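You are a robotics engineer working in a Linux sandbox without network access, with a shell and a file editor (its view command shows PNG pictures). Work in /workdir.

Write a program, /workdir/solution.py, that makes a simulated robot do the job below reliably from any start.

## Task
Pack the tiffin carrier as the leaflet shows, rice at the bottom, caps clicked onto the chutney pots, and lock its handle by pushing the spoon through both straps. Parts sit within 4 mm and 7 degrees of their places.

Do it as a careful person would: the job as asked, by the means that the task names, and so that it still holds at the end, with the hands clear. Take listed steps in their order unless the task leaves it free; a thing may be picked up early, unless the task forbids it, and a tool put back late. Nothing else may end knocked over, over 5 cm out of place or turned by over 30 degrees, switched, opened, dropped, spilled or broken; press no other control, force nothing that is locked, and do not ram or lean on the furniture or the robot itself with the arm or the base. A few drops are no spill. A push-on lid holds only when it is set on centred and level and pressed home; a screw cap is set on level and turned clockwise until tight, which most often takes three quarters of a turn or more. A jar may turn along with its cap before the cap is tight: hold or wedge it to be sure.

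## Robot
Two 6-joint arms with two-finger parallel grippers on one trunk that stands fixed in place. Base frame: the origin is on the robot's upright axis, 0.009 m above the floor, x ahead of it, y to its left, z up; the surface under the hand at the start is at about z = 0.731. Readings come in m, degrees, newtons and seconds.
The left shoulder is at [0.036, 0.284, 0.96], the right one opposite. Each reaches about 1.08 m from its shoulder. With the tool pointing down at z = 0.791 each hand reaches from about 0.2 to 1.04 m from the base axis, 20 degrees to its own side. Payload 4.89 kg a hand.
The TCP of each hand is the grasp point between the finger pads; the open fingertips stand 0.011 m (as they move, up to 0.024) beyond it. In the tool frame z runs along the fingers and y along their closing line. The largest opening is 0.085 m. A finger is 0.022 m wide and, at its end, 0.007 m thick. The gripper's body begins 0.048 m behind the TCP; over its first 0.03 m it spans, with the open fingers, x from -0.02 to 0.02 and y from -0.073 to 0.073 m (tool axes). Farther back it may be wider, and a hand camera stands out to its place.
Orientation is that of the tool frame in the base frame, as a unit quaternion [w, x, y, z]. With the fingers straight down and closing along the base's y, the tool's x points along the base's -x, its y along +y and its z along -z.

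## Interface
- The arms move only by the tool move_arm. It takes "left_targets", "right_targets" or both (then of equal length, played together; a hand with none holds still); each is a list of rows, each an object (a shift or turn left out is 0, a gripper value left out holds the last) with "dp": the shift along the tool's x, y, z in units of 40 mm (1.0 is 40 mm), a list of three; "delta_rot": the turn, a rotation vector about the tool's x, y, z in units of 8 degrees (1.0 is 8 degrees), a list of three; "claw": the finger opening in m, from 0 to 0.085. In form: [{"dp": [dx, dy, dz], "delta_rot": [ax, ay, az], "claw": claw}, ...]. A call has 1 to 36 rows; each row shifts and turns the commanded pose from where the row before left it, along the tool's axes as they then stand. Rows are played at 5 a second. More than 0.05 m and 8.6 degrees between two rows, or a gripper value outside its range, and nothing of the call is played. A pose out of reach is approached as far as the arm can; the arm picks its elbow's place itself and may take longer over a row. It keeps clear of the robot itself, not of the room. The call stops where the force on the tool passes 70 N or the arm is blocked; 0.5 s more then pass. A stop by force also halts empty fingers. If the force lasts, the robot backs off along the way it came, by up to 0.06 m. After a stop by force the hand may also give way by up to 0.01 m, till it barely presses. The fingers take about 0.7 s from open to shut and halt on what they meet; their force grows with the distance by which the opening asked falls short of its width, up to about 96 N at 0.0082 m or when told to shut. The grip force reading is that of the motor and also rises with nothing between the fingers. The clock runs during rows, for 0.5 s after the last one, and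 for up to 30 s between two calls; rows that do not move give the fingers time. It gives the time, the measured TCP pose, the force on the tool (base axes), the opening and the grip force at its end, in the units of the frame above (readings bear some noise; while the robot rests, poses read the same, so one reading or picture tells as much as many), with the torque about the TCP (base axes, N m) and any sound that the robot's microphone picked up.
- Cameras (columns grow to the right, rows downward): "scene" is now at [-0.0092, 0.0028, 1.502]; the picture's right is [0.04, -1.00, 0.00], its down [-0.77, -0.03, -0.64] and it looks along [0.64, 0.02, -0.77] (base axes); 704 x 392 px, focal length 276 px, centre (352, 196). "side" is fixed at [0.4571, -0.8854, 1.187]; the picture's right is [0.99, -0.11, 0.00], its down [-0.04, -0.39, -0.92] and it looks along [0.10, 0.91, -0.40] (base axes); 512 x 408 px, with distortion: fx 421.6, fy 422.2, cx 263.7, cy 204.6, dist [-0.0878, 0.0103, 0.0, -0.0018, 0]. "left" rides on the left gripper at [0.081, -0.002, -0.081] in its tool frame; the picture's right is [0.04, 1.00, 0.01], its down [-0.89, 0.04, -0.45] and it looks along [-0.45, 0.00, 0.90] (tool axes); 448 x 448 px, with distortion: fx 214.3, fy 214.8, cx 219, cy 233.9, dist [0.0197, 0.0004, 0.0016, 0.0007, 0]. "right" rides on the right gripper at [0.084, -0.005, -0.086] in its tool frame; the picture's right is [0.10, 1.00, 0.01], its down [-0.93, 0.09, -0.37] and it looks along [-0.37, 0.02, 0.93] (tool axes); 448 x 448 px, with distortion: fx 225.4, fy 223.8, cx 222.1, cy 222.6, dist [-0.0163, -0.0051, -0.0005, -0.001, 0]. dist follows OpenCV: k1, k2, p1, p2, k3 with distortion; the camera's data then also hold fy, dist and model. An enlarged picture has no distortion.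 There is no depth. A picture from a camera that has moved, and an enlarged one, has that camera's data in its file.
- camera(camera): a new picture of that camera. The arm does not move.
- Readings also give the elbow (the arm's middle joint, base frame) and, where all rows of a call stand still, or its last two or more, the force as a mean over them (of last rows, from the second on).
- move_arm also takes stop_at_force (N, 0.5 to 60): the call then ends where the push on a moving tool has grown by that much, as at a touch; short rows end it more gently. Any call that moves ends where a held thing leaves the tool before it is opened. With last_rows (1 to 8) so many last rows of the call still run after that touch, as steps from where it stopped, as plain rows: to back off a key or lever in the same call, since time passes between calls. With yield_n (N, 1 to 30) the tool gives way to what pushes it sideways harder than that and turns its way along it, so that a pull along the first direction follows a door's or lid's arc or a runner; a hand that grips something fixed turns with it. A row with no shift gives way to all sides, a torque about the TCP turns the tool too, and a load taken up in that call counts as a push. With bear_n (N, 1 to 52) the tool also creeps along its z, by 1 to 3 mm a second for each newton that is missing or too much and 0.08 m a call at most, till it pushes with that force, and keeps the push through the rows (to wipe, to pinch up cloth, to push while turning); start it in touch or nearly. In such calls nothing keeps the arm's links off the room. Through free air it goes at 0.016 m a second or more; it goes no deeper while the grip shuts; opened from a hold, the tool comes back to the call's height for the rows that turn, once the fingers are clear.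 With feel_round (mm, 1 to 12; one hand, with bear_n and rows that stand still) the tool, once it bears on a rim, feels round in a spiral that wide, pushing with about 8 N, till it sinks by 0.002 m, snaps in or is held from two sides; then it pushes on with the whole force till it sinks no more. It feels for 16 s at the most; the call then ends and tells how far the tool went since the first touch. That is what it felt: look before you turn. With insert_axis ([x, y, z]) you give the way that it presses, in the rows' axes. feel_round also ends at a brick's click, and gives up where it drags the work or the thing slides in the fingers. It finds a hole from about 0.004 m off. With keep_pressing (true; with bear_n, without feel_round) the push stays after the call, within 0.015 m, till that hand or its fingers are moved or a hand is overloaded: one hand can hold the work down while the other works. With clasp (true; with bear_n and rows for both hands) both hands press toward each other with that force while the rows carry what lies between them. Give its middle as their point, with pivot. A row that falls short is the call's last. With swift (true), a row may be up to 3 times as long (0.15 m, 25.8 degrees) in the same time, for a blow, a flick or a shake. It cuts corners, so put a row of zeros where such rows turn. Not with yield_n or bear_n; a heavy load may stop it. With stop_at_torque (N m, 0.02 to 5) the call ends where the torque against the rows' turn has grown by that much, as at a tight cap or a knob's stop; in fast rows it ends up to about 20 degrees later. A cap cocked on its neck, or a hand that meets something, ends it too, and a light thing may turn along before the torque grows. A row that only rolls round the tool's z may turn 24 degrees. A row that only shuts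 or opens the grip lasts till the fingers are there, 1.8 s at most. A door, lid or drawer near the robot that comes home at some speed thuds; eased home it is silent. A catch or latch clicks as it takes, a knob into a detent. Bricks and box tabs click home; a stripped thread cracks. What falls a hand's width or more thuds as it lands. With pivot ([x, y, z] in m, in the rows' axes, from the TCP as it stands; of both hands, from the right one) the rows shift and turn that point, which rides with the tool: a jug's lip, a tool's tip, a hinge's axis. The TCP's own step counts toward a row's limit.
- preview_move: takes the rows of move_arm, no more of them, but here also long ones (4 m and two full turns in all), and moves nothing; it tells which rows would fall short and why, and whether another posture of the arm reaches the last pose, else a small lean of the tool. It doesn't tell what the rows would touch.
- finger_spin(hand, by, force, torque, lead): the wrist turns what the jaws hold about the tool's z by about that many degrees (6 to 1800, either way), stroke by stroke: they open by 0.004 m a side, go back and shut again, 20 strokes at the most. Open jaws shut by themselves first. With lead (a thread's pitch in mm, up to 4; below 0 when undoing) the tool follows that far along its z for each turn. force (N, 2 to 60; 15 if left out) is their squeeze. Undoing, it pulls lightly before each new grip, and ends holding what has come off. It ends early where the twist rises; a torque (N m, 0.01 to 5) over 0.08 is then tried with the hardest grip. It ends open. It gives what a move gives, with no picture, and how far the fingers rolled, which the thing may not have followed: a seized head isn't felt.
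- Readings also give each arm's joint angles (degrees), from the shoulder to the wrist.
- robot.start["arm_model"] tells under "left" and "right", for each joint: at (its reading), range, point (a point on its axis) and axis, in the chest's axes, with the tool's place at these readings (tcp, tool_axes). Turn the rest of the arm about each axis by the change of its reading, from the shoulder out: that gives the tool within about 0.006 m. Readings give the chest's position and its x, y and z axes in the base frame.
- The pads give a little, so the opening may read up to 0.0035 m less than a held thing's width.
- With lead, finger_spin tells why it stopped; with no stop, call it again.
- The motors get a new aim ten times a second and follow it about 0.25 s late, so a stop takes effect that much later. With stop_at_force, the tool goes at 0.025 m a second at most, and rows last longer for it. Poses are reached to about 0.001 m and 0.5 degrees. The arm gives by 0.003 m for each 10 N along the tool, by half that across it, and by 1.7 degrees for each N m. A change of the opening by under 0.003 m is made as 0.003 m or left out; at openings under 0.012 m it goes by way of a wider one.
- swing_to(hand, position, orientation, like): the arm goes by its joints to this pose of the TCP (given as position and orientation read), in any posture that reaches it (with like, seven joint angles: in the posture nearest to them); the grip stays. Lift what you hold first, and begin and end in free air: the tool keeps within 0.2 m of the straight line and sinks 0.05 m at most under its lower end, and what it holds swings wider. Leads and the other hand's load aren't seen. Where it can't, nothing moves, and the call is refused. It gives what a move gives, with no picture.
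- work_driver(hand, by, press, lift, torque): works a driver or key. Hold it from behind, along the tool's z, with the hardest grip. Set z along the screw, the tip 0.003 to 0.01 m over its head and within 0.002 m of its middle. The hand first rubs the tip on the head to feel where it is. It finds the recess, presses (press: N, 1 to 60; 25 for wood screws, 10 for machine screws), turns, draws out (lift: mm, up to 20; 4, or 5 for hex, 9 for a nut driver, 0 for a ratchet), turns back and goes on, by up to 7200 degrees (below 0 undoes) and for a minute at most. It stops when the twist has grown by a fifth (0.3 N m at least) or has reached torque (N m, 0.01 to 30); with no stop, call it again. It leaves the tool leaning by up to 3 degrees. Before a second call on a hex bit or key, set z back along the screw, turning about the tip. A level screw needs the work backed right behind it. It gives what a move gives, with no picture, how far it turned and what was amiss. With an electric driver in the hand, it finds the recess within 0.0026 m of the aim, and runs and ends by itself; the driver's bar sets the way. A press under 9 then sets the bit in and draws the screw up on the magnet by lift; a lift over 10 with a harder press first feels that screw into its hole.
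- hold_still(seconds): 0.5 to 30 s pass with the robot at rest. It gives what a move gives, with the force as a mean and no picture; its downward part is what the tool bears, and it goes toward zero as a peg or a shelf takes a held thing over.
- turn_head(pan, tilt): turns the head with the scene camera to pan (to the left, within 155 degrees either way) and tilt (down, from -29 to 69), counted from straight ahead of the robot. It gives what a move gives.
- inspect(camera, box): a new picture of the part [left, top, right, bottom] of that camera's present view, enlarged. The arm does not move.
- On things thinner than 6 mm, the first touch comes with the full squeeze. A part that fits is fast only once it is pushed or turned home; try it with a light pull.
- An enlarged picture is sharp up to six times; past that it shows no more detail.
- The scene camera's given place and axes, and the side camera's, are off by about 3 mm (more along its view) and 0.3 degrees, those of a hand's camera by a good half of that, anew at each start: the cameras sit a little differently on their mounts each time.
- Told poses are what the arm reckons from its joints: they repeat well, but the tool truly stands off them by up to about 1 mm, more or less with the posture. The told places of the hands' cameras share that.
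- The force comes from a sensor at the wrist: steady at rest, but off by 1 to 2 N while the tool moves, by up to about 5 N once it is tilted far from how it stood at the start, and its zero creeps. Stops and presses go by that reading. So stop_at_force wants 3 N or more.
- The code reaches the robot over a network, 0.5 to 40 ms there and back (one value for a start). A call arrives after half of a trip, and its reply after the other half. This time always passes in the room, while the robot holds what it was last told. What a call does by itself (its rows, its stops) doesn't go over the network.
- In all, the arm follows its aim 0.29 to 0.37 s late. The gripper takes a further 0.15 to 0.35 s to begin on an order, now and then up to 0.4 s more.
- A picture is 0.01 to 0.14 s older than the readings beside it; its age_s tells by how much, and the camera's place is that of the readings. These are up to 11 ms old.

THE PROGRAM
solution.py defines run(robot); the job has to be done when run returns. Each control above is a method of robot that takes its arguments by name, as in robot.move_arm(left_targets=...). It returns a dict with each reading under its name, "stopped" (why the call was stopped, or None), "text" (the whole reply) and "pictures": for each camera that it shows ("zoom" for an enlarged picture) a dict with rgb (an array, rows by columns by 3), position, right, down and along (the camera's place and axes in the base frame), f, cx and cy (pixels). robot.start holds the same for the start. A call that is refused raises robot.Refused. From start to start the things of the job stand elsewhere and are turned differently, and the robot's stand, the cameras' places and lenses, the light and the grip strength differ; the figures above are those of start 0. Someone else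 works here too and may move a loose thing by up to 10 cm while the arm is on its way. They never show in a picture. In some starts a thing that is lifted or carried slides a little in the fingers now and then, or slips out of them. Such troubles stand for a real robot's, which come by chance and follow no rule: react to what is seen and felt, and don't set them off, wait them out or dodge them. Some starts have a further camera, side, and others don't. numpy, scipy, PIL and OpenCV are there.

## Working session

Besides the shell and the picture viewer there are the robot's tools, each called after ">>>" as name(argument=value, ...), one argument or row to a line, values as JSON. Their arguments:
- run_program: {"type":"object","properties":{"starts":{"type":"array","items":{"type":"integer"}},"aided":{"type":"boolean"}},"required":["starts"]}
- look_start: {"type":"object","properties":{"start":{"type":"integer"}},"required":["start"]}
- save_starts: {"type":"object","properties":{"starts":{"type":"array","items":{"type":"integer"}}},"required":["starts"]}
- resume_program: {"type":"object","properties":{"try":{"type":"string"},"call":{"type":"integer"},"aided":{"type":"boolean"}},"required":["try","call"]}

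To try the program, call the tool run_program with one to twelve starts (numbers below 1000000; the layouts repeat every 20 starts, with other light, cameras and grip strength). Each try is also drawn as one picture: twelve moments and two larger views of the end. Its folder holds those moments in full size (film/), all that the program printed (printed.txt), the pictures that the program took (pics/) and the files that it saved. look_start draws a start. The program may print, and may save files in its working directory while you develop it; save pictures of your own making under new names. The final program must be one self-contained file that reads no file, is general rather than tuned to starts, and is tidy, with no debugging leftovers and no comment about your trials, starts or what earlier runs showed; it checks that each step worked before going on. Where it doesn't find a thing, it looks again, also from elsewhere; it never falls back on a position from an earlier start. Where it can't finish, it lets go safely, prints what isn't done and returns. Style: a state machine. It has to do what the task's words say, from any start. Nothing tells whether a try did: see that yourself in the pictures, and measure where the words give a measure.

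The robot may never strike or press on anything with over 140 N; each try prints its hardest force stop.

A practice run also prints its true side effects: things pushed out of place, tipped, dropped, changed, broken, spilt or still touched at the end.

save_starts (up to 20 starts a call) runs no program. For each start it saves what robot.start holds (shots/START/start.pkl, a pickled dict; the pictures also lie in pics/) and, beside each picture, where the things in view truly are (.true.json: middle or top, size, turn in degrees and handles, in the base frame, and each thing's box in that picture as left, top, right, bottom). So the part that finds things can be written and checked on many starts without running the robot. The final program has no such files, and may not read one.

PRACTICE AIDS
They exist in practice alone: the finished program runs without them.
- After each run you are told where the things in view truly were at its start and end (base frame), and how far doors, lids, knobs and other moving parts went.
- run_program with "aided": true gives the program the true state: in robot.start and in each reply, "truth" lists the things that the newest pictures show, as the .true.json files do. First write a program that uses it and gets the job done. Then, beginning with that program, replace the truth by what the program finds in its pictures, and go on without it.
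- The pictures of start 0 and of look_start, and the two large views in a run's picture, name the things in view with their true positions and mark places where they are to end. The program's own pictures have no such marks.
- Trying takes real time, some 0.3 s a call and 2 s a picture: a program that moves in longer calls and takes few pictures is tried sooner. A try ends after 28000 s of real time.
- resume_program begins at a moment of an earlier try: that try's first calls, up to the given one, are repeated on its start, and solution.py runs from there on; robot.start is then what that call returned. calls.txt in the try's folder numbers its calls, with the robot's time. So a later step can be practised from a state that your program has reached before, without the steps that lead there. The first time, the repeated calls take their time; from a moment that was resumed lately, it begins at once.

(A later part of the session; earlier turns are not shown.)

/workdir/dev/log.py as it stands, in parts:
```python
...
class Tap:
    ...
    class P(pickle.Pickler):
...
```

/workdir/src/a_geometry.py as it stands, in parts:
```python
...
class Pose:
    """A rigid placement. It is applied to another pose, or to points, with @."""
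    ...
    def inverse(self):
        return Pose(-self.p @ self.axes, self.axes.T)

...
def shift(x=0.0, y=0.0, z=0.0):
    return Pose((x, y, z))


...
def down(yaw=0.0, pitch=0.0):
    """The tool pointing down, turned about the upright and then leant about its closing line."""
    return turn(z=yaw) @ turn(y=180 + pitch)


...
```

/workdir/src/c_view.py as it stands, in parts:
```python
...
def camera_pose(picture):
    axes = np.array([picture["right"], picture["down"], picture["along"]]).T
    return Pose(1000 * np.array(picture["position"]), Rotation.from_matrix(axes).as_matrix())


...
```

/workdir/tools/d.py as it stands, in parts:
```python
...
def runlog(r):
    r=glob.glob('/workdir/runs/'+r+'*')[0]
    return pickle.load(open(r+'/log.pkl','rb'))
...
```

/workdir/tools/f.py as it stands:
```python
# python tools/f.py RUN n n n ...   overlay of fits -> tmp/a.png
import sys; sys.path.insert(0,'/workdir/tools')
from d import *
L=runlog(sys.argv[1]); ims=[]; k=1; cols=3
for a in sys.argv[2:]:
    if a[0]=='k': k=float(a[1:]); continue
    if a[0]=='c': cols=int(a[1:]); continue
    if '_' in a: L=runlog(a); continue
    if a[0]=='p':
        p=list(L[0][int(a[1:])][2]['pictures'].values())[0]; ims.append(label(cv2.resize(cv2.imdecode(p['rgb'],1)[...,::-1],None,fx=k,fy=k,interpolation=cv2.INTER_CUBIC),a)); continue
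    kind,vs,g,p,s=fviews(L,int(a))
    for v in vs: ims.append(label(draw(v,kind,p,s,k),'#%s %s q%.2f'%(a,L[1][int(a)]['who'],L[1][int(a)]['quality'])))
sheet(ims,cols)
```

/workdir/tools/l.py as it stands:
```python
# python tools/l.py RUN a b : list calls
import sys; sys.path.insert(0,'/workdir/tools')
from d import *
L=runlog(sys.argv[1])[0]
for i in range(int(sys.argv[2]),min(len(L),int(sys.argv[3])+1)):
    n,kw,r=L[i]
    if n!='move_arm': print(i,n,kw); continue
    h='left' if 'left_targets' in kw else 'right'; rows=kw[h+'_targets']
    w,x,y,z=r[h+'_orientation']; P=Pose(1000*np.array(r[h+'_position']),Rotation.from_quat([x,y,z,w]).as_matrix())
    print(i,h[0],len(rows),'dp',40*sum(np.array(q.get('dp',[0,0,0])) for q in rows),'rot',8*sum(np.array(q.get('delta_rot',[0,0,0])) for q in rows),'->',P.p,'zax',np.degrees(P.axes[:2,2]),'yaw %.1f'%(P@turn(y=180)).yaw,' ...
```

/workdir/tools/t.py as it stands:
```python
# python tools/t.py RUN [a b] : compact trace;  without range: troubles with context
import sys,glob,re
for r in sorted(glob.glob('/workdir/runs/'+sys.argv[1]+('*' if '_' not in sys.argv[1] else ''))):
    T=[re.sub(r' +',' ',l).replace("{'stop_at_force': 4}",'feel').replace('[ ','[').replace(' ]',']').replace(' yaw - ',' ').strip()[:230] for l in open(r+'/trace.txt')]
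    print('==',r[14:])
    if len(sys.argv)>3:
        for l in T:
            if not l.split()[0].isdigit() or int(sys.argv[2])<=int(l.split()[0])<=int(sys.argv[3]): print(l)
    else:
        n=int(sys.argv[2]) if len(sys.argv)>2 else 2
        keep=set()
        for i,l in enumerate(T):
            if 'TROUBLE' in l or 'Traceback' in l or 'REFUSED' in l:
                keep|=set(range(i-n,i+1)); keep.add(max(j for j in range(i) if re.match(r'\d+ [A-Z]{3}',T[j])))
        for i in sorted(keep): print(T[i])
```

>>> run_program(
  starts=[2,3,4,9],
  aided=true,
)

```text
start 2: the program ran to its end; ended at 488 s after 257 calls; force stops 0; side effects: none; picture: runs/021_start2/film.png
truly, at the start (base frame, m): lemon rice tin middle [0.495, 0.153, 0.768], turned 82.0 degrees; quartered tiffin tin middle [0.475, -0.233, 0.768], turned 64.0 degrees; green lined tiffin tin middle [0.668, 0.16, 0.768], turned 144.0 degrees; small idli middle [0.442, 0.345, 0.756], turned -31.0 degrees; small idli middle [0.527, 0.361, 0.75], turned -15.0 degrees; small idli middle [0.635, 0.369, 0.745], turned -146.0 degrees; small idli middle [0.727, 0.318, 0.756], turned 69.0 degrees; chutney pot middle [0.439, -0.348, 0.759], turned 17.0 degrees; laddu middle [0.58, 0.091, 0.761], turned 0.0 degrees; chutney pot middle [0.579, -0.336, 0.759], turned -58.0 degrees; laddu middle [0.573, -0.129, 0.761], turned -75.0 degrees; tiffin lid middle [0.642, -0.212, 0.754], turned -21.0 degrees; tiffin carrier handle middle [0.517, -0.04, 0.772], turned 105.0 degrees; long locking spoon middle [0.45, -0.019, 0.758], turned -93.0 degrees; blue pot cap middle [0.52, -0.345, 0.751], turned 137.0 degrees; blue pot cap middle [0.774, -0.371, 0.739], turned -42.0 degrees
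truly, at the end (base frame, m): lemon rice tin middle [0.632, -0.031, 0.772], turned 87.0 degrees; quartered tiffin tin middle [0.632, -0.031, 0.815], turned 86.0 degrees; green lined tiffin tin middle [0.668, 0.16, 0.768], turned 144.0 degrees; small idli middle [0.657, -0.056, 0.806], turned 1.0 degrees; small idli middle [0.527, 0.361, 0.75], turned -15.0 degrees; small idli middle [0.659, -0.007, 0.806], turned 161.0 degrees; small idli middle [0.605, -0.004, 0.806], turned 156.0 degrees; chutney pot middle [0.439, -0.348, 0.759], turned 17.0 degrees; laddu middle [0.58, 0.091, 0.761], turned 0.0 degrees; chutney pot middle [0.579, -0.336, 0.759], turned -58.0 degrees; laddu middle [0.573, -0.129, 0.761], turned -75.0 degrees; tiffin lid middle [0.642, -0.212, 0.754], turned -21.0 degrees; tiffin carrier handle middle [0.517, -0.04, 0.772], turned 105.0 degrees; long locking spoon middle [0.45, -0.019, 0.758], turned -93.0 degrees; blue pot cap middle [0.52, -0.345, 0.751], turned 137.0 degrees; blue pot cap middle [0.774, -0.371, 0.739], turned -42.0 degrees
idli 1: it doesn't sit right
idli 4: no hand can get at it
idli 4: no hand can get at it
idli 4: no hand can get at it
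idli 4: no hand can get at it
idli 4: no hand can get at it
idli 4: no hand can get at it
idli 4: no hand can get at it
idli 4: no hand can get at it
Not done: idli 4, green tin, pot 1, pot 2, cap 1, cap 2, laddu 1, laddu 2, lid, handle, spoon
real 341 s, cpu 30 s, calls 258

start 3: the program ran to its end; ended at 497 s after 249 calls; force stops 0; side effects: none; picture: runs/021_start3/film.png
truly, at the start (base frame, m): lemon rice tin middle [0.48, 0.201, 0.774], turned -151.0 degrees; quartered tiffin tin middle [0.641, 0.242, 0.774], turned -109.0 degrees; green lined tiffin tin middle [0.511, -0.198, 0.774], turned 35.0 degrees; small idli middle [0.659, -0.3, 0.761], turned 7.0 degrees; small idli middle [0.467, 0.422, 0.749], turned 99.0 degrees; small idli middle [0.584, 0.422, 0.754], turned 77.0 degrees; small idli middle [0.727, 0.39, 0.749], turned 34.0 degrees; chutney pot middle [0.461, -0.324, 0.764], turned 85.0 degrees; laddu middle [0.56, 0.111, 0.766], turned 169.0 degrees; chutney pot middle [0.406, 0.358, 0.764], turned 147.0 degrees; laddu middle [0.397, 0.034, 0.755], turned -111.0 degrees; tiffin lid middle [0.673, -0.174, 0.759], turned 82.0 degrees; tiffin carrier handle middle [0.508, 0.005, 0.778], turned -89.0 degrees; long locking spoon middle [0.462, 0.012, 0.763], turned -87.0 degrees; blue pot cap middle [0.574, -0.293, 0.756], turned 33.0 degrees; blue pot cap middle [0.797, -0.379, 0.744], turned -91.0 degrees
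truly, at the end (base frame, m): lemon rice tin middle [0.644, 0.03, 0.777], turned -84.0 degrees; quartered tiffin tin middle [0.644, 0.03, 0.821], turned -84.0 degrees; green lined tiffin tin middle [0.511, -0.198, 0.774], turned 35.0 degrees; small idli middle [0.672, 0.007, 0.812], turned -29.0 degrees; small idli middle [0.668, 0.06, 0.812], turned 58.0 degrees; small idli middle [0.584, 0.422, 0.754], turned 77.0 degrees; small idli middle [0.614, 0.054, 0.812], turned -5.0 degrees; chutney pot middle [0.461, -0.324, 0.764], turned 85.0 degrees; laddu middle [0.56, 0.111, 0.766], turned 169.0 degrees; chutney pot middle [0.406, 0.358, 0.764], turned 147.0 degrees; laddu middle [0.397, 0.034, 0.755], turned -111.0 degrees; tiffin lid middle [0.673, -0.174, 0.759], turned 82.0 degrees; tiffin carrier handle middle [0.508, 0.005, 0.778], turned -89.0 degrees; long locking spoon middle [0.462, 0.012, 0.763], turned -87.0 degrees; blue pot cap middle [0.574, -0.293, 0.756], turned 33.0 degrees; blue pot cap middle [0.797, -0.379, 0.744], turned -91.0 degrees
idli 4: no hand can get at it
idli 4: no hand can get at it
idli 4: no hand can get at it
idli 4: no hand can get at it
idli 4: no hand can get at it
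idli 4: no hand can get at it
idli 4: no hand can get at it
idli 4: no hand can get at it
Not done: idli 4, green tin, pot 1, pot 2, cap 1, cap 2, laddu 1, laddu 2, lid, handle, spoon
real 337 s, cpu 28 s, calls 250

start 4: the program ran to its end; ended at 1524 s after 916 calls; force stops 0; side effects: none; picture: runs/021_start4/film.png
truly, at the start (base frame, m): lemon rice tin middle [0.57, 0.215, 0.777], turned -141.0 degrees; quartered tiffin tin middle [0.521, -0.196, 0.777], turned -20.0 degrees; green lined tiffin tin middle [0.747, 0.207, 0.777], turned -19.0 degrees; small idli middle [0.509, 0.352, 0.764], turned 118.0 degrees; small idli middle [0.636, 0.412, 0.757], turned 74.0 degrees; small idli middle [0.705, 0.381, 0.764], turned -6.0 degrees; small idli middle [0.821, 0.31, 0.764], turned -93.0 degrees; chutney pot middle [0.466, -0.305, 0.767], turned -5.0 degrees; laddu middle [0.584, 0.323, 0.769], turned 13.0 degrees; chutney pot middle [0.626, -0.362, 0.767], turned 163.0 degrees; laddu middle [0.614, -0.069, 0.769], turned -96.0 degrees; tiffin lid middle [0.687, -0.224, 0.762], turned -166.0 degrees; tiffin carrier handle middle [0.566, -0.007, 0.781], turned 74.0 degrees; long locking spoon middle [0.506, 0.026, 0.767], turned -91.0 degrees; blue pot cap middle [0.547, -0.303, 0.759], turned -21.0 degrees; blue pot cap middle [0.706, -0.359, 0.759], turned -122.0 degrees
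truly, at the end (base frame, m): lemon rice tin middle [0.698, 0.007, 0.781], turned -96.0 degrees; quartered tiffin tin middle [0.698, 0.006, 0.825], turned 84.0 degrees; green lined tiffin tin middle [0.699, 0.008, 0.869], turned -96.0 degrees; small idli middle [0.722, -0.024, 0.816], turned 172.0 degrees; small idli middle [0.668, -0.018, 0.816], turned -115.0 degrees; small idli middle [0.726, 0.032, 0.816], turned -72.0 degrees; small idli middle [0.674, 0.037, 0.816], turned 6.0 degrees; chutney pot middle [0.731, 0.005, 0.863], turned 3.0 degrees; laddu middle [0.695, -0.035, 0.866], turned 175.0 degrees; chutney pot middle [0.667, 0.012, 0.863], turned -174.0 degrees; laddu middle [0.703, 0.046, 0.866], turned -15.0 degrees; tiffin lid middle [0.699, 0.009, 0.899], turned -144.0 degrees; tiffin carrier handle middle [0.698, 0.006, 0.936], turned 83.0 degrees; long locking spoon middle [0.598, -0.211, 0.755], turned -36.0 degrees; blue pot cap middle [0.667, 0.012, 0.877], turned -12.0 degrees; blue pot cap middle [0.731, 0.005, 0.877], turned -113.0 degrees
idli 3: the left arm was stopped on its way
spoon: it has slid in the fingers
spoon: it has slid in the fingers
spoon: the hand can't get it to its place
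spoon: it doesn't go into its place
spoon: it doesn't go into its place
spoon: it doesn't go into its place
spoon: it doesn't go into its place
spoon: it doesn't go into its place
Not done: spoon
real 1335 s, cpu 51 s, calls 917

start 9: the program ran to its end; ended at 617 s after 403 calls; force stops 0; side effects: none; picture: runs/021_start9/film.png
truly, at the start (base frame, m): lemon rice tin middle [0.668, 0.2, 0.776], turned -122.0 degrees; quartered tiffin tin middle [0.61, -0.234, 0.776], turned 163.0 degrees; green lined tiffin tin middle [0.831, 0.16, 0.776], turned -172.0 degrees; small idli middle [0.639, 0.365, 0.762], turned 137.0 degrees; small idli middle [0.798, 0.281, 0.762], turned 35.0 degrees; small idli middle [0.751, 0.346, 0.762], turned 59.0 degrees; small idli middle [0.578, -0.34, 0.762], turned -49.0 degrees; chutney pot middle [0.88, 0.331, 0.765], turned 35.0 degrees; laddu middle [0.716, 0.071, 0.768], turned -99.0 degrees; chutney pot middle [0.731, -0.396, 0.765], turned -110.0 degrees; laddu middle [0.707, -0.125, 0.768], turned -119.0 degrees; tiffin lid middle [0.802, -0.258, 0.76], turned 147.0 degrees; tiffin carrier handle middle [0.668, 0.032, 0.78], turned -75.0 degrees; long locking spoon middle [0.601, -0.023, 0.765], turned -94.0 degrees; blue pot cap middle [0.643, -0.39, 0.757], turned 178.0 degrees; blue pot cap middle [0.926, -0.359, 0.745], turned 169.0 degrees
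truly, at the end (base frame, m): lemon rice tin middle [0.668, 0.2, 0.776], turned -122.0 degrees; quartered tiffin tin middle [0.61, -0.234, 0.776], turned 163.0 degrees; green lined tiffin tin middle [0.831, 0.16, 0.776], turned -172.0 degrees; small idli middle [0.639, 0.365, 0.762], turned 137.0 degrees; small idli middle [0.798, 0.281, 0.762], turned 35.0 degrees; small idli middle [0.751, 0.346, 0.762], turned 59.0 degrees; small idli middle [0.578, -0.34, 0.762], turned -49.0 degrees; chutney pot middle [0.88, 0.331, 0.765], turned 35.0 degrees; laddu middle [0.716, 0.071, 0.768], turned -99.0 degrees; chutney pot middle [0.731, -0.396, 0.765], turned -110.0 degrees; laddu middle [0.707, -0.125, 0.768], turned -119.0 degrees; tiffin lid middle [0.802, -0.258, 0.76], turned 147.0 degrees; tiffin carrier handle middle [0.668, 0.032, 0.78], turned -75.0 degrees; long locking spoon middle [0.601, -0.023, 0.765], turned -94.0 degrees; blue pot cap middle [0.643, -0.39, 0.757], turned 178.0 degrees; blue pot cap middle [0.926, -0.359, 0.745], turned 169.0 degrees
rice tin: the right arm did not get where it was sent
rice tin: the right arm did not get where it was sent
rice tin: the right arm did not get where it was sent
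rice tin: the right arm did not get where it was sent
rice tin: the right arm did not get where it was sent
rice tin: the right arm did not get where it was sent
rice tin: the right arm did not get where it was sent
rice tin: the right arm did not get where it was sent
Not done: rice tin, quartered tin, idli 1, idli 2, idli 3, idli 4, green tin, pot 1, pot 2, cap 1, cap 2, laddu 1, laddu 2, lid, handle, spoon
real 396 s, cpu 51 s, calls 404
```

```bash
cd /workdir && python tools/t.py 021_start9 0 60 | cut -c1-330; python tools/l.py 021_start9 48 53 | cut -c1-150; python tools/t.py 021_start2 3 | head -13 | cut -c1-150;  python tools/t.py 021_start4 3 | head -22| cut -c1-150; grep -n "spoon\|handle q" runs/021_start4/trace.txt | sed 's/  */ /g' | sed -n 5,20p | cut -c1-150
```

```text
== 021_start9
3 SURVEY rice tin
16 parts 16
16 CALIBRATE rice tin
30 #0 calibrate tin q 0.87 [668.5 201.1 751.] d [-3.1 -3.5 -12.2] yaw 0.0 tilt 0.0 s 1.0684 | err [0.5 1.1 -0.] tilt* 0
49 #1 calibrate tin q 0.83 [609.2 -233.7 750.2] d [-0.6 -1.1 0.4] yaw 0.0 tilt 0.0 s 1.0680 | err [-0.8 0.3 -0.8] tilt* 0
52 r [810.8 -30.1 980.5] F [0.3, -0.9, 0.2] w 85.3 g 0.0 ['right hand out of reach, approached as far as the arm can: row 10 (row 10: joint 3 at its end (1 is at the sho']
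52 !! TROUBLE the right arm did not get where it was sent
52 RECOVER rice tin
52 SURVEY rice tin
48 r 9 dp [  13.6  -99.1 -141.8] rot [-17.4    4.43  42.71] -> [ 666.5 -188.7 1136.5] zax [-5.76 -5.49] yaw 45.2 F [-0.1, -0.7, -0.1] t 69.4 
49 inspect {'camera': 'right', 'box': [158, 72, 267, 182]}
50 r 10 dp [-253.    50.7  134.9] rot [11.94 -9.96  1.67] -> [814.6   9.2 981.8] zax [ 9.82 -6.96] yaw 44.1 F [-0.2, -0.3, -0.1] t 72.2 
51 inspect {'camera': 'right', 'box': [90, 3, 338, 251]}
52 r 25 dp [-38.  -47.5  11.5] rot [  6.48  37.41 175.95] -> [810.8 -30.1 980.5] zax [ -2.79 -11.4 ] yaw -26.4 F [0.3, -0.9, 0.2] t 74.9 
53 l 2 dp [0. 0. 0.] rot [0. 0. 0.] -> [ 453.4  326.1 1180. ] zax [0.11 0.23] yaw 0.3 F [0.5, 0.4, 0.1] t 75.9 
== 021_start2
150 CHECK idli 1
154 #26 remeasure quartered tin q 0.65 [632.1 -30.7 792.1] d [-0.7 0.4 0.2] yaw 86.4 tilt 0.0 | err [0.1 0.3 0.1] yaw 0.4 tilt* 0
154 #27 remeasure straps q 0.96 [631.3 -30.8 745.9] d [-0.7 -0.1 -0.1] yaw 86.6 tilt 0.0
154 #28 check idli q 0.51 [655.5 -55.8 788.7] d [-0.5 2.1 -7.8] yaw -48.6 tilt 0.0 | err [-1.5 0.2 -6.8] tilt* 0
154 !! TROUBLE it doesn't sit right
224 LOOK idli 4 left
228 #49 look idli q 0.87 [526.7 356.7 741.9] d [0. -0. 0.4] yaw -2.5 tilt 27.1 | err [0.2 0.4 1.2] tilt* 29
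228 PLAN idli 4
228 !! TROUBLE no hand can get at it
228 LOOK idli 4 left
232 #50 look idli q 0.87 [526.6 356.5 742.1] d [-0.1 -0.1 0.2] yaw -9.9 tilt 27.4 | err [0. 0.3 1.4] tilt* 29
232 PLAN idli 4
== 021_start4
191 TAKE idli 3 left
197 l claw 48.6 [818. 308.6 779.8] F [0.1, 0.8, 0.7] w 48.3 g 0.0
198 l claw 44.9 [818. 308.8 780.5] F [-0.3, 1.0, 3.3] w 43.5 g 31.5
199 l {'stop_at_force': 5} [818. 308.6 783.9] F [0.1, 0.8, -0.5] w 45.9 g 1.4 stopped in row 2 (left hand): the held thing left the tool; the commande
199 !! TROUBLE the left arm was stopped on its way
566 PLACE spoon
571 r feel [668. -255.8 931.] F [0.7, -0.1, -0.5] w 28.6 g 44.9 TOUCH
572 r feel [668. -255.8 930.9] F [0.4, -1.2, -0.4] w 28.6 g 44.7 TOUCH
574 #141 measure_load spoon q 0.94 [678. -169.2 912.9] d [-0.2 -0.1 -1.4] yaw -96.3 tilt 0.8 | err [0. -0.2 -2.1] yaw -0.3 tilt* 2
574 !! TROUBLE it has slid in the fingers
581 PLACE spoon
613 r feel [664.2 -255.2 930.9] F [-0.4, -1.1, 0.1] w 28.6 g 45.0 TOUCH
614 r feel [664.2 -255.2 930.9] F [-0.3, -1.6, 0.2] w 28.6 g 44.6 TOUCH
616 #151 measure_load spoon q 0.93 [674. -167.6 909.8] d [-0. 1. -0.7] yaw -96.8 tilt 3.0 | err [1. 1.4 -3.2] yaw 0.2 tilt* 3
616 !! TROUBLE it has slid in the fingers
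616 RECOVER spoon
618 AIM spoon
618 !! TROUBLE the hand can't get it to its place
619 PLACE spoon
671 r feel [671.6 -262.4 779.2] F [0.7, -0.5, 2.1] w 28.6 g 44.7 TOUCH
672 r feel [671.6 -262.4 779.2] F [0.4, -0.3, 2.2] w 28.6 g 44.2 TOUCH
352: 524 #131 take handle q 0.92 [566.3 -7.6 753.7] d [-0.6 -0.5 -0.2] yaw 74.0 tilt 0.0 | err [ 0.3 -0.6 1.2] yaw -0.0 tilt* 0
357: 530 #132 measure_load handle q 0.85 [567.3 -6.9 798.6] d [ 0.7 0.3 -0.1] yaw 74.4 tilt 0.4 | err [ 0.3 -0.1 1.1] yaw 0.4 tilt* 0
360: 536 #134 measure_load handle q 0.76 [636. -38.7 958.5] d [0.2 0. 0.2] yaw 84.4 tilt 0.0 | err [ 1. -0.7 1. ] yaw 0.4 tilt* 1
366: 547 #135 check handle q 0.61 [698.1 3.8 908. ] d [0.6 0.9 0.1] yaw 83.1 tilt 0.0 | err [0.1 0.8 0.5] yaw -0.9 tilt* 0
367: 547 LOOK spoon right
368: 551 #136 look spoon q 0.91 [506.3 26.4 765.6] d [-0.1 -0.2 0.1] yaw -90.9 tilt 0.0 | err [0.3 0.4 1.6] yaw 0.1 tilt* 0
369: 551 PLAN spoon 
371: 551 TAKE spoon right
372: 554 #137 take spoon q 0.95 [506.2 26. 765.7] d [-0.1 -0.4 0.2] yaw -90.9 tilt 0.0 | err [ 0.2 -0. 1.7] yaw 0.1 tilt* 0
377: 560 #138 measure_load spoon q 0.92 [505.8 26.3 808.2] d [-0.3 0.6 -1.8] yaw -90.6 tilt 1.1 | err [0.8 0.3 0.2] yaw -0.6 tilt* 0
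378: 561 AIM spoon 
379: 565 #139 remeasure handle q 0.54 [697.9 3.8 908. ] d [-0.2 -1. 0. ] yaw 83.6 tilt 0.0 | err [-0.1 0.8 0.5] yaw -0.4 tilt* 0
380: 566 #140 measure_load spoon q 0.89 [ 640.1 29.3 1015.3] d [ 0.2 -0. -1.5] yaw -96.7 tilt 0.9 | err [ 1.1 0.4 -0.7] yaw -0.7 tilt* 1
382: 566 PLACE spoon 
386: 574 #141 measure_load spoon q 0.94 [ 678. -169.2 912.9] d [-0.2 -0.1 -1.4] yaw -96.3 tilt 0.8 | err [ 0. -0.2 -2.1] yaw -0.3 tilt* 2
388: 574 RECOVER spoon 
```

```bash
cd /workdir && python tools/t.py 021_start4 189 198 | cut -c1-150; python tools/t.py 021_start4 551 571 | grep -v "#" | cut -c1-150;python tools/f.py 021_start4 140 141 c2 k2
```

```text
== 021_start4
191 #39 look green tin q 0.82 [747.2 207.4 752.5] d [1.4 -0.2 -1.6] yaw -19.3 tilt 0.0 | err [0.2 0.4 -0.5] yaw -0.3 tilt* 0
191 #40 look idli q 0.90 [821.1 310.7 753.7] d [-0.2 -0.9 -0.5] yaw 0.0 tilt 0.0 | err [0.1 0.7 0.7] tilt* 0
191 PLAN idli 3
191 cost 1.17 [818.7 309.3 778.7] yaw -150 pitch 12.0 roll 0.0 way [0. 0. 45.] cpu 0.6
191 TAKE idli 3 left
194 #41 take idli q 0.91 [821.1 310.7 754.3] d [-0. -0. 0.6] yaw 0.0 tilt 0.0 | err [0.1 0.7 1.3] tilt* 0
196 l feel [818. 308.6 779.8] F [0.0, 1.0, 0.7] w 57.5 g 0.1
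197 l claw 48.6 [818. 308.6 779.8] F [0.1, 0.8, 0.7] w 48.3 g 0.0
198 l claw 44.9 [818. 308.8 780.5] F [-0.3, 1.0, 3.3] w 43.5 g 31.5
== 021_start4
551 PLAN spoon
551 cost 0.31 [504.8 -62.3 783.] yaw -91 pitch 30.0 roll 0.0 way [0. 0. 45.] cpu 0.1
551 TAKE spoon right
556 r feel [505. -62.9 783.] F [0.3, -0.5, 0.3] w 39.1 g 0.1
557 r claw 30.8 [505. -62.8 783.] F [0.6, -0.6, 0.4] w 31.3 g 0.1
558 r claw 0.5 [505.1 -62.9 783.2] F [0.4, -0.6, 0.9] w 28.6 g 44.9
559 r {'stop_at_force': 5} [504.8 -63. 827.4] F [0.2, 0.0, -0.4] w 28.6 g 44.4
561 AIM spoon
566 cost 0.16 [685.6 -103. 930.5] yaw -97 pitch 31.9 roll 0.0 way [-18.5 -163.9 0.] cpu 0.2
566 PLACE spoon
570 r feel [668.1 -257.8 930.3] F [0.1, -0.8, -0.2] w 28.6 g 45.0 TOUCH
571 r feel [668. -255.8 931.] F [0.7, -0.1, -0.5] w 28.6 g 44.9 TOUCH
```

View /workdir/tmp/a.png

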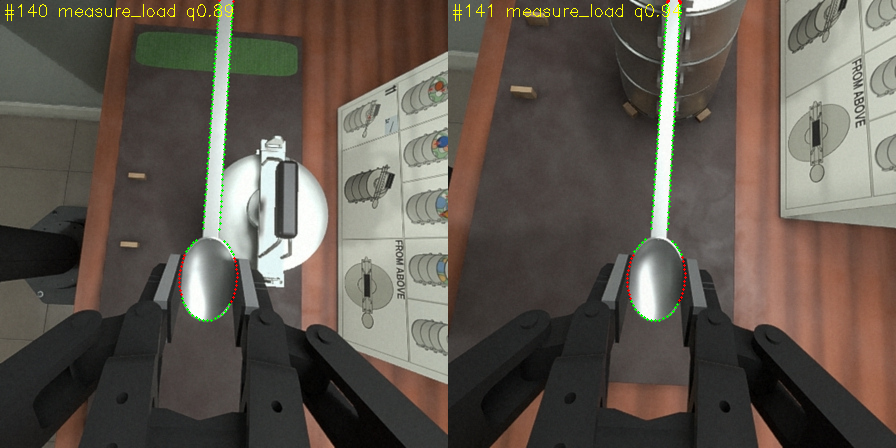

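```bash
cd /workdir && ls runs | tail -8 && cat > tmp/u7.py <<'E'
import sys; sys.path.insert(0,'/workdir/tools')
from d import *
for r in ('019_start0','019_start1','021_start2','021_start3','021_start4','021_start9'):
    L=runlog(r)[0]; S=L[0][2]; out=[]
    for h in ('right',):
        w,x,y,z=S[h+'_orientation']; P=Pose(1000*np.array(S[h+'_position']),Rotation.from_quat([x,y,z,w]).as_matrix())
        pic=S['pictures'][h]; m=P.inverse()@camera_pose(pic)
        for pitch in (30,40,45,50):
            grip=shift(78*1.05,0,3)@down(0,pitch)@shift(z=5-23.8)
            q=(grip@m).inverse()@np.array([-99*1.05,0,4]); out.append(round(pic['cy']+pic['f']*q[1]/q[2]))
    print(r,m.p,out)
E
python tmp/u7.py; python tools/f.py 021_start4 41 40 c3; python tools/l.py 021_start4 194 200 | cut -c1-150
```

```text
018_start1
019_start0
019_start1
020_start0
021_start2
021_start3
021_start4
021_start9
019_start0 [ 83.4  -3.8 -86.6] [13, 57, 76, 93]
019_start1 [ 81.57   0.04 -83.64] [27, 72, 91, 108]
021_start2 [ 75.9   5.5 -80.9] [-77, -10, 17, 41]
021_start3 [ 83.62   6.5  -88.27] [17, 61, 79, 96]
021_start4 [ 74.    0.7 -83.7] [-20, 32, 53, 72]
021_start9 [ 78.57   3.5  -84.64] [-82, -18, 7, 30]
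194 inspect {'camera': 'left', 'box': [161, 185, 251, 275]}
195 l 4 dp [-3.   0.1 12.1] rot [-0.13  0.19 -0.29] -> [818.7 308.7 810.8] zax [10.52  6.04] yaw -149.7 F [-0.1, 1.2, 1.0] t 376.4 
196 l 15 dp [-6.7  0.  30.8] rot [0. 0. 0.] -> [818.  308.6 779.8] zax [10.52  6.04] yaw -149.7 F [0.0, 1.0, 0.7] t 380.0 
197 l 1 dp [0 0 0] rot [0 0 0] -> [818.  308.6 779.8] zax [10.52  6.04] yaw -149.7 F [0.1, 0.8, 0.7] t 381.3 
198 l 1 dp [0 0 0] rot [0 0 0] -> [818.  308.8 780.5] zax [10.38  6.12] yaw -149.7 F [-0.3, 1.0, 3.3] t 382.8 
199 l 10 dp [  9.4   0.  -43.4] rot [0. 0. 0.] -> [818.  308.6 783.9] zax [10.38  6.12] yaw -149.7 F [0.1, 0.8, -0.5] t 383.5 stopped in row 2 (left h
200 l 5 dp [  9.3  -0.3 -38.7] rot [-0.11 -0.14  0.3 ] -> [818.5 309.2 823.7] zax [10.54  6.  ] yaw -150.1 F [0.4, 0.9, -0.4] t 385.1 
```

View /workdir/tmp/a.png

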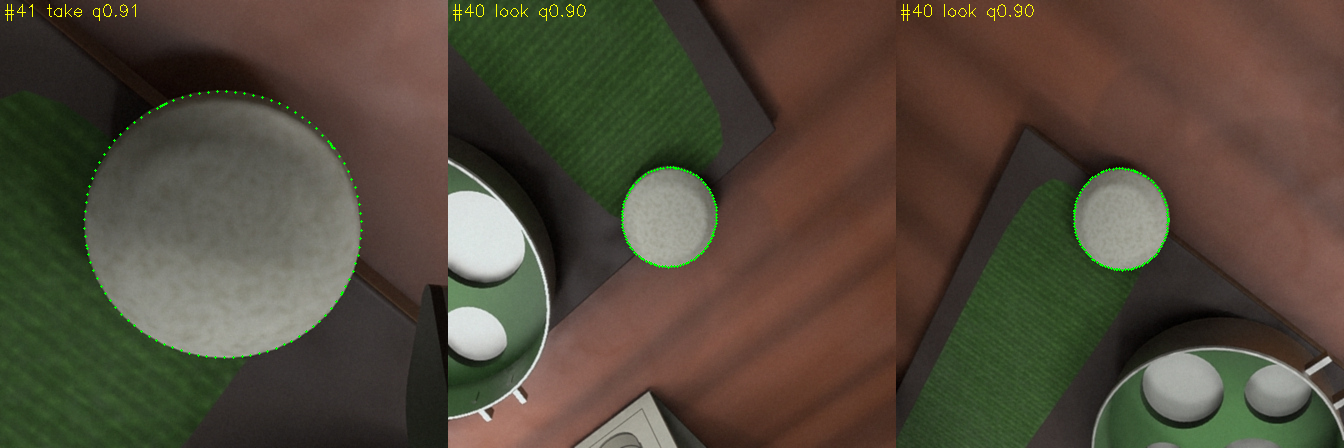

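```bash
cd /workdir && wc -l src/*.py && cat src/h_plan.py
```

```text
   98 src/a_geometry.py
   45 src/b_gripper.py
   60 src/c_view.py
  214 src/d_parts.py
  223 src/e_sight.py
   98 src/f_bench.py
  138 src/g_arm.py
  200 src/h_plan.py
  452 src/i_job.py
 1528 total


# ---------------------------------------------------------------------------------------------------- planning

@dataclass
class Hold:
    """How the parts of a kind are gripped and set down."""
    points: list            # the places between the pads, the best first; the fingers close along their y
    width: float
    squeeze: float          # how much less than the width the fingers are told
    bite: float             # how far the fingertips pass the point
    below: float            # how far below the point a corner of a fingertip may reach
    pitches: tuple          # the leans of the hand that will do, the best first
    sink: float = 1.5       # how far the hand is sent past the seat; soft food is let go above it
    play: float = 10.0      # how far the fingers open to let go
    leans: tuple = (0,)     # the leans with which the part may be let go

    @property
    def soft(self):
        return self.sink < 0

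    def grips(self, scale):
        """Each (cost, tool pose in the part's frame)."""
        for (rank, point), pitch in product(enumerate(self.points), self.pitches):
            lean = np.radians(abs(pitch))
            bite = min(self.bite * scale, (self.below * scale - 11 * np.sin(lean)) / np.cos(lean))
            point = Pose(scale * point.p, point.axes)
            yield (0.04 * (rank // 2) + 0.004 * abs(pitch - self.pitches[0]),
                   point @ down(0, pitch) @ shift(z=bite - finger_reach(self.width * scale)))


RIM_POINTS = [turn(z=yaw) @ shift(0, y, TIN_HEIGHT) for yaw in (0, 25, -25) for y in (62.8, -62.8)]
HOLDS = {
    RICE_TIN: Hold(RIM_POINTS, 3.5, 10, 12, 12, (0,), 2.0),
    QUARTERED_TIN: Hold(RIM_POINTS, 3.5, 10, 17, 17, (0,), 2.0),
    GREEN_TIN: Hold(RIM_POINTS, 3.5, 10, 17, 17, (0,), 2.0),
    IDLI: Hold([shift(z=11.5)], 45.9, 2.4, 10, 10, (0, 12, -12), -1.5, 1.1, (0, 12, -12)),
    POT: Hold([shift(z=21)], 43, 2.2, 8, 9.5, (0, 8, -8, 16, -16), 1.5, 3.5),
    CAP: Hold([shift(z=8.5)], 48.8, 2.5, 6, 6, (0, 8, -8, 16, -16), 0.5, 3.5),
    LADDU: Hold([shift(z=15.5)], 31.5, 1.0, 9, 13, (0, 10, -10, 20, -20, 30, -30), -1.5, 2.2, (0, 10, -10)),
    LID: Hold([shift(z=16)], 47.3, 6, 4.8, 4.8, (0, 8, -8)),
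    HANDLE: Hold([shift(10, 0, 48)], 16.8, 9, 9, 20, (45, 55, 35)),
    SPOON: Hold([shift(78, 0, 3)], 28.6, 29, 7, 11.5, (30, 40), 0.0),
}


@dataclass
class Step:
    """A line of the leaflet: a part, the earlier step whose part carries it, and its seat on that part."""
    name: str
    kind: Kind
    base: str
    seat: Pose


STEPS = [
    Step("rice tin", RICE_TIN, "frame", shift(z=FRAME_FLOOR)),
    Step("quartered tin", QUARTERED_TIN, "rice tin", shift(z=TIN_PITCH)),
    *(Step(f"idli {n}", IDLI, "quartered tin", turn(z=135 + 90 * n) @ shift(36.5, 0, TIN_FLOOR)) for n in (1, 2, 3, 4)),
    Step("green tin", GREEN_TIN, "quartered tin", shift(z=TIN_PITCH)),
    *(Step(f"pot {n}", POT, "green tin", shift(0, y, TIN_FLOOR)) for n, y in ((1, -31.5), (2, 31.5))),
    *(Step(f"cap {n}", CAP, f"pot {n}", shift(z=20.6)) for n in (1, 2)),
    *(Step(f"laddu {n}", LADDU, "green tin", shift(x, 0, TIN_FLOOR)) for n, x in ((1, 38.7), (2, -38.7))),
    Step("lid", LID, "green tin", shift(z=TIN_HEIGHT - 4.5)),
    Step("handle", HANDLE, "frame", shift(z=150)),
    Step("spoon", SPOON, "handle", shift(-17, 0, 4.7) @ turn(z=180)),
]


LIFT, OPEN_TO_TAKE, SPOON_STROKE = 45 * UP, 10.0, 160.0


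@dataclass
class Visit:
    """A way for the hand to a goal: freely down to the hover, by feel from there on."""
    cost: float
    goal: Pose
    way: np.ndarray         # from the goal to the hover
    rest: Pose = None       # where the part then is

    @property
    def hover(self):
        return self.goal.moved(self.way)


def cheapest(choices):
    return min((choice for choice in choices if choice and choice.cost < np.inf), key=attrgetter("cost"), default=None)


def aloft(arm, bench, tool, load=None):
    """The pose raised until hand and load are at the safe height, with room for the load to sag.

    Where the reach is short, that room is given up and the hand leans towards the shoulder.
    """
    load = np.zeros((1, 3)) if load is None else load
    low = min(lowest_point(tool, 10), (tool @ load)[:, 2].min())
    axis = unit(np.cross(UP, arm.shoulder - tool.p))
    for lean, sag in [(0, 8), (0, 4)] + [(lean, lean) for lean in range(0, 16, 3)]:
        dip = np.linalg.norm(load, axis=1).max() * np.sin(np.radians(sag))
        pose = Pose(tool.p, turn(*lean * axis).axes @ tool.axes).raised(max(bench.safe_height + dip - low, 0))
        if arm.reaches(pose):
            break
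    return pose


def risk(obstacles, tools, opening):
    """A cost that grows as the hand comes near things, and is infinite where it would touch one."""
    gaps = np.min([clearances(obstacles, tool, opening) for tool in tools], axis=0)
    return np.inf if gaps.min(initial=20) < 1 else np.exp(-gaps / 4).sum()


def safest(arm, bench, part, visits, opening, load=None):
    """The visit that costs least once its risk and the wrist's turn are counted in, if any can be made."""
    obstacles, twist = bench.obstacles(visits[0].goal.p, part), arm.posture(arm.goal)[1]
    visits = [replace(visit, cost=visit.cost + 0.0004 * abs(arm.posture(visit.goal)[1] - twist)) for visit in visits
              if arm.reaches(visit.goal, visit.hover) and lowest_point(visit.goal, opening) > bench.table - 1]
    bounds = [visit.cost + risk(obstacles, [visit.goal], opening) for visit in visits]
    best = None
    for index in np.argsort(bounds):
        if bounds[index] >= (best.cost - 0.01 if best else np.inf):
            break
        visit = visits[index]
        top = aloft(arm, bench, visit.hover, load)
        if arm.reaches(top):
            path = arm.steps(top, visit.hover, 150) + arm.steps(visit.hover, visit.goal, 90)
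            best = cheapest([best, replace(visit, cost=visit.cost + risk(obstacles, path, opening))])
    return best


def ways_in(bench, kind, seat, goal):
    """The ways from a goal to its hover that suit a kind of part."""
    if not bench.in_carrier(seat.p):
        return [LIFT]
    if kind is SPOON:
        return [seat.axes[:, 0] * SPOON_STROKE * bench.scale]
    if not kind.small:
        return [UP * (bench.board.p[2] + STRAP_TOP * bench.scale + 8 - seat.p[2])]
    height = (30 if kind is CAP else 50) * bench.scale
    return [UP * height] + [unit(UP - goal.axes[:, 2]) * height] * (kind is IDLI)


def plan_release(arm, bench, part, seat, grip):
    """The safest way to set a part on a seat, given the tool's pose in the part's frame."""
    kind, hold, scale = part.kind, HOLDS[part.kind], bench.scale
    pivot, visits, inside = Pose(3 * UP, grip.axes), [], bench.in_carrier(seat.p)
    for lean in hold.leans:
        leant = pivot @ turn(y=lean) @ pivot.inverse()
        height = -hold.sink
        if hold.soft:
            filling = (DIVIDER_TOP if kind is IDLI else LINER_TOP) - TIN_FLOOR if inside else 0
            height = max(height + 0.15 * abs(lean), filling * scale + 2.2 - lowest_point(leant @ grip, hold.width * scale))
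        for yaw in range(0, 360, kind.period if inside and kind.period else 15):
            rest = seat.raised(height) @ turn(z=yaw) @ leant
            visits += [Visit(0.006 * abs(lean) + 0.02 * max(height, 0), rest @ grip, way, rest) for way in ways_in(bench, kind, seat, rest @ grip)]
    return safest(arm, bench, part, visits, hold.width * scale + hold.play, grip.inverse() @ (scale * kind.solid))


def plan_take(arm, bench, part, seat):
    """The safest way to take a part so that it can then be set on a seat."""
    kind, hold, scale = part.kind, HOLDS[part.kind], bench.scale
    best = None
    for cost, grip in hold.grips(scale):
        if best and cost >= best.cost:
            continue
        visits = [Visit(cost, part.pose @ turn(z=yaw) @ grip, LIFT) for yaw in range(0, 360, kind.period or 15)]
        take = safest(arm, bench, part, visits, hold.width * scale + OPEN_TO_TAKE, grip.inverse() @ (scale * kind.solid))
        release = take and take is cheapest([best, take]) and plan_release(arm, bench, part, seat, grip)
        if release:
            best = cheapest([best, replace(take, cost=take.cost + release.cost)])
    return best


PRESS_OPENING = 12.0


def plan_press(arm, bench, cap):
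    """The safest way to bring the fingertips, or their lower edge if the hand leans, onto the middle of a cap."""
    top = cap.pose.levelled().raised(11 * bench.scale)
    visits = [Visit(0.02 * abs(pitch), top @ down(yaw, pitch) @ shift(11 * np.sign(pitch), 0, -finger_reach(PRESS_OPENING)),
                    20 * UP) for yaw, pitch in product(range(0, 360, 15), (0, 10, -10))]
    return safest(arm, bench, cap, visits, PRESS_OPENING)


def vantages(arm, bench, point, directions, distance=300, yaw=None):
    """Poses from which an arm's camera sees a point, leaning the directions towards the arm as far as need be."""
    inward = unit((arm.parking.p - point) * (1, 1, 0))
    leaflets = [bench.solid(part) for part in bench.parts if part.kind is LEAFLET]
    yaw = sum(arm.posture(arm.goal)[:2]) if yaw is None else yaw

    def free(pose):
        return (arm.reaches(pose) and lowest_point(pose, 10) > bench.safe_height
                and clearances(leaflets, pose, WIDE_OPEN).min(initial=20) >= 20)

    for lean in np.arange(0, 1.5, 0.15):
        poses = [next(filter(free, (arm.viewpoint(point, direction + lean * inward, distance + further, yaw + change)
                                    for further in (0, 40, 90) for change in sorted(range(-165, 181, 15), key=abs))), None)
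                 for direction in np.array(directions)]
        if all(poses):
            return poses
    raise Trouble(f"the {arm.name} camera can't get a view of that place")
```

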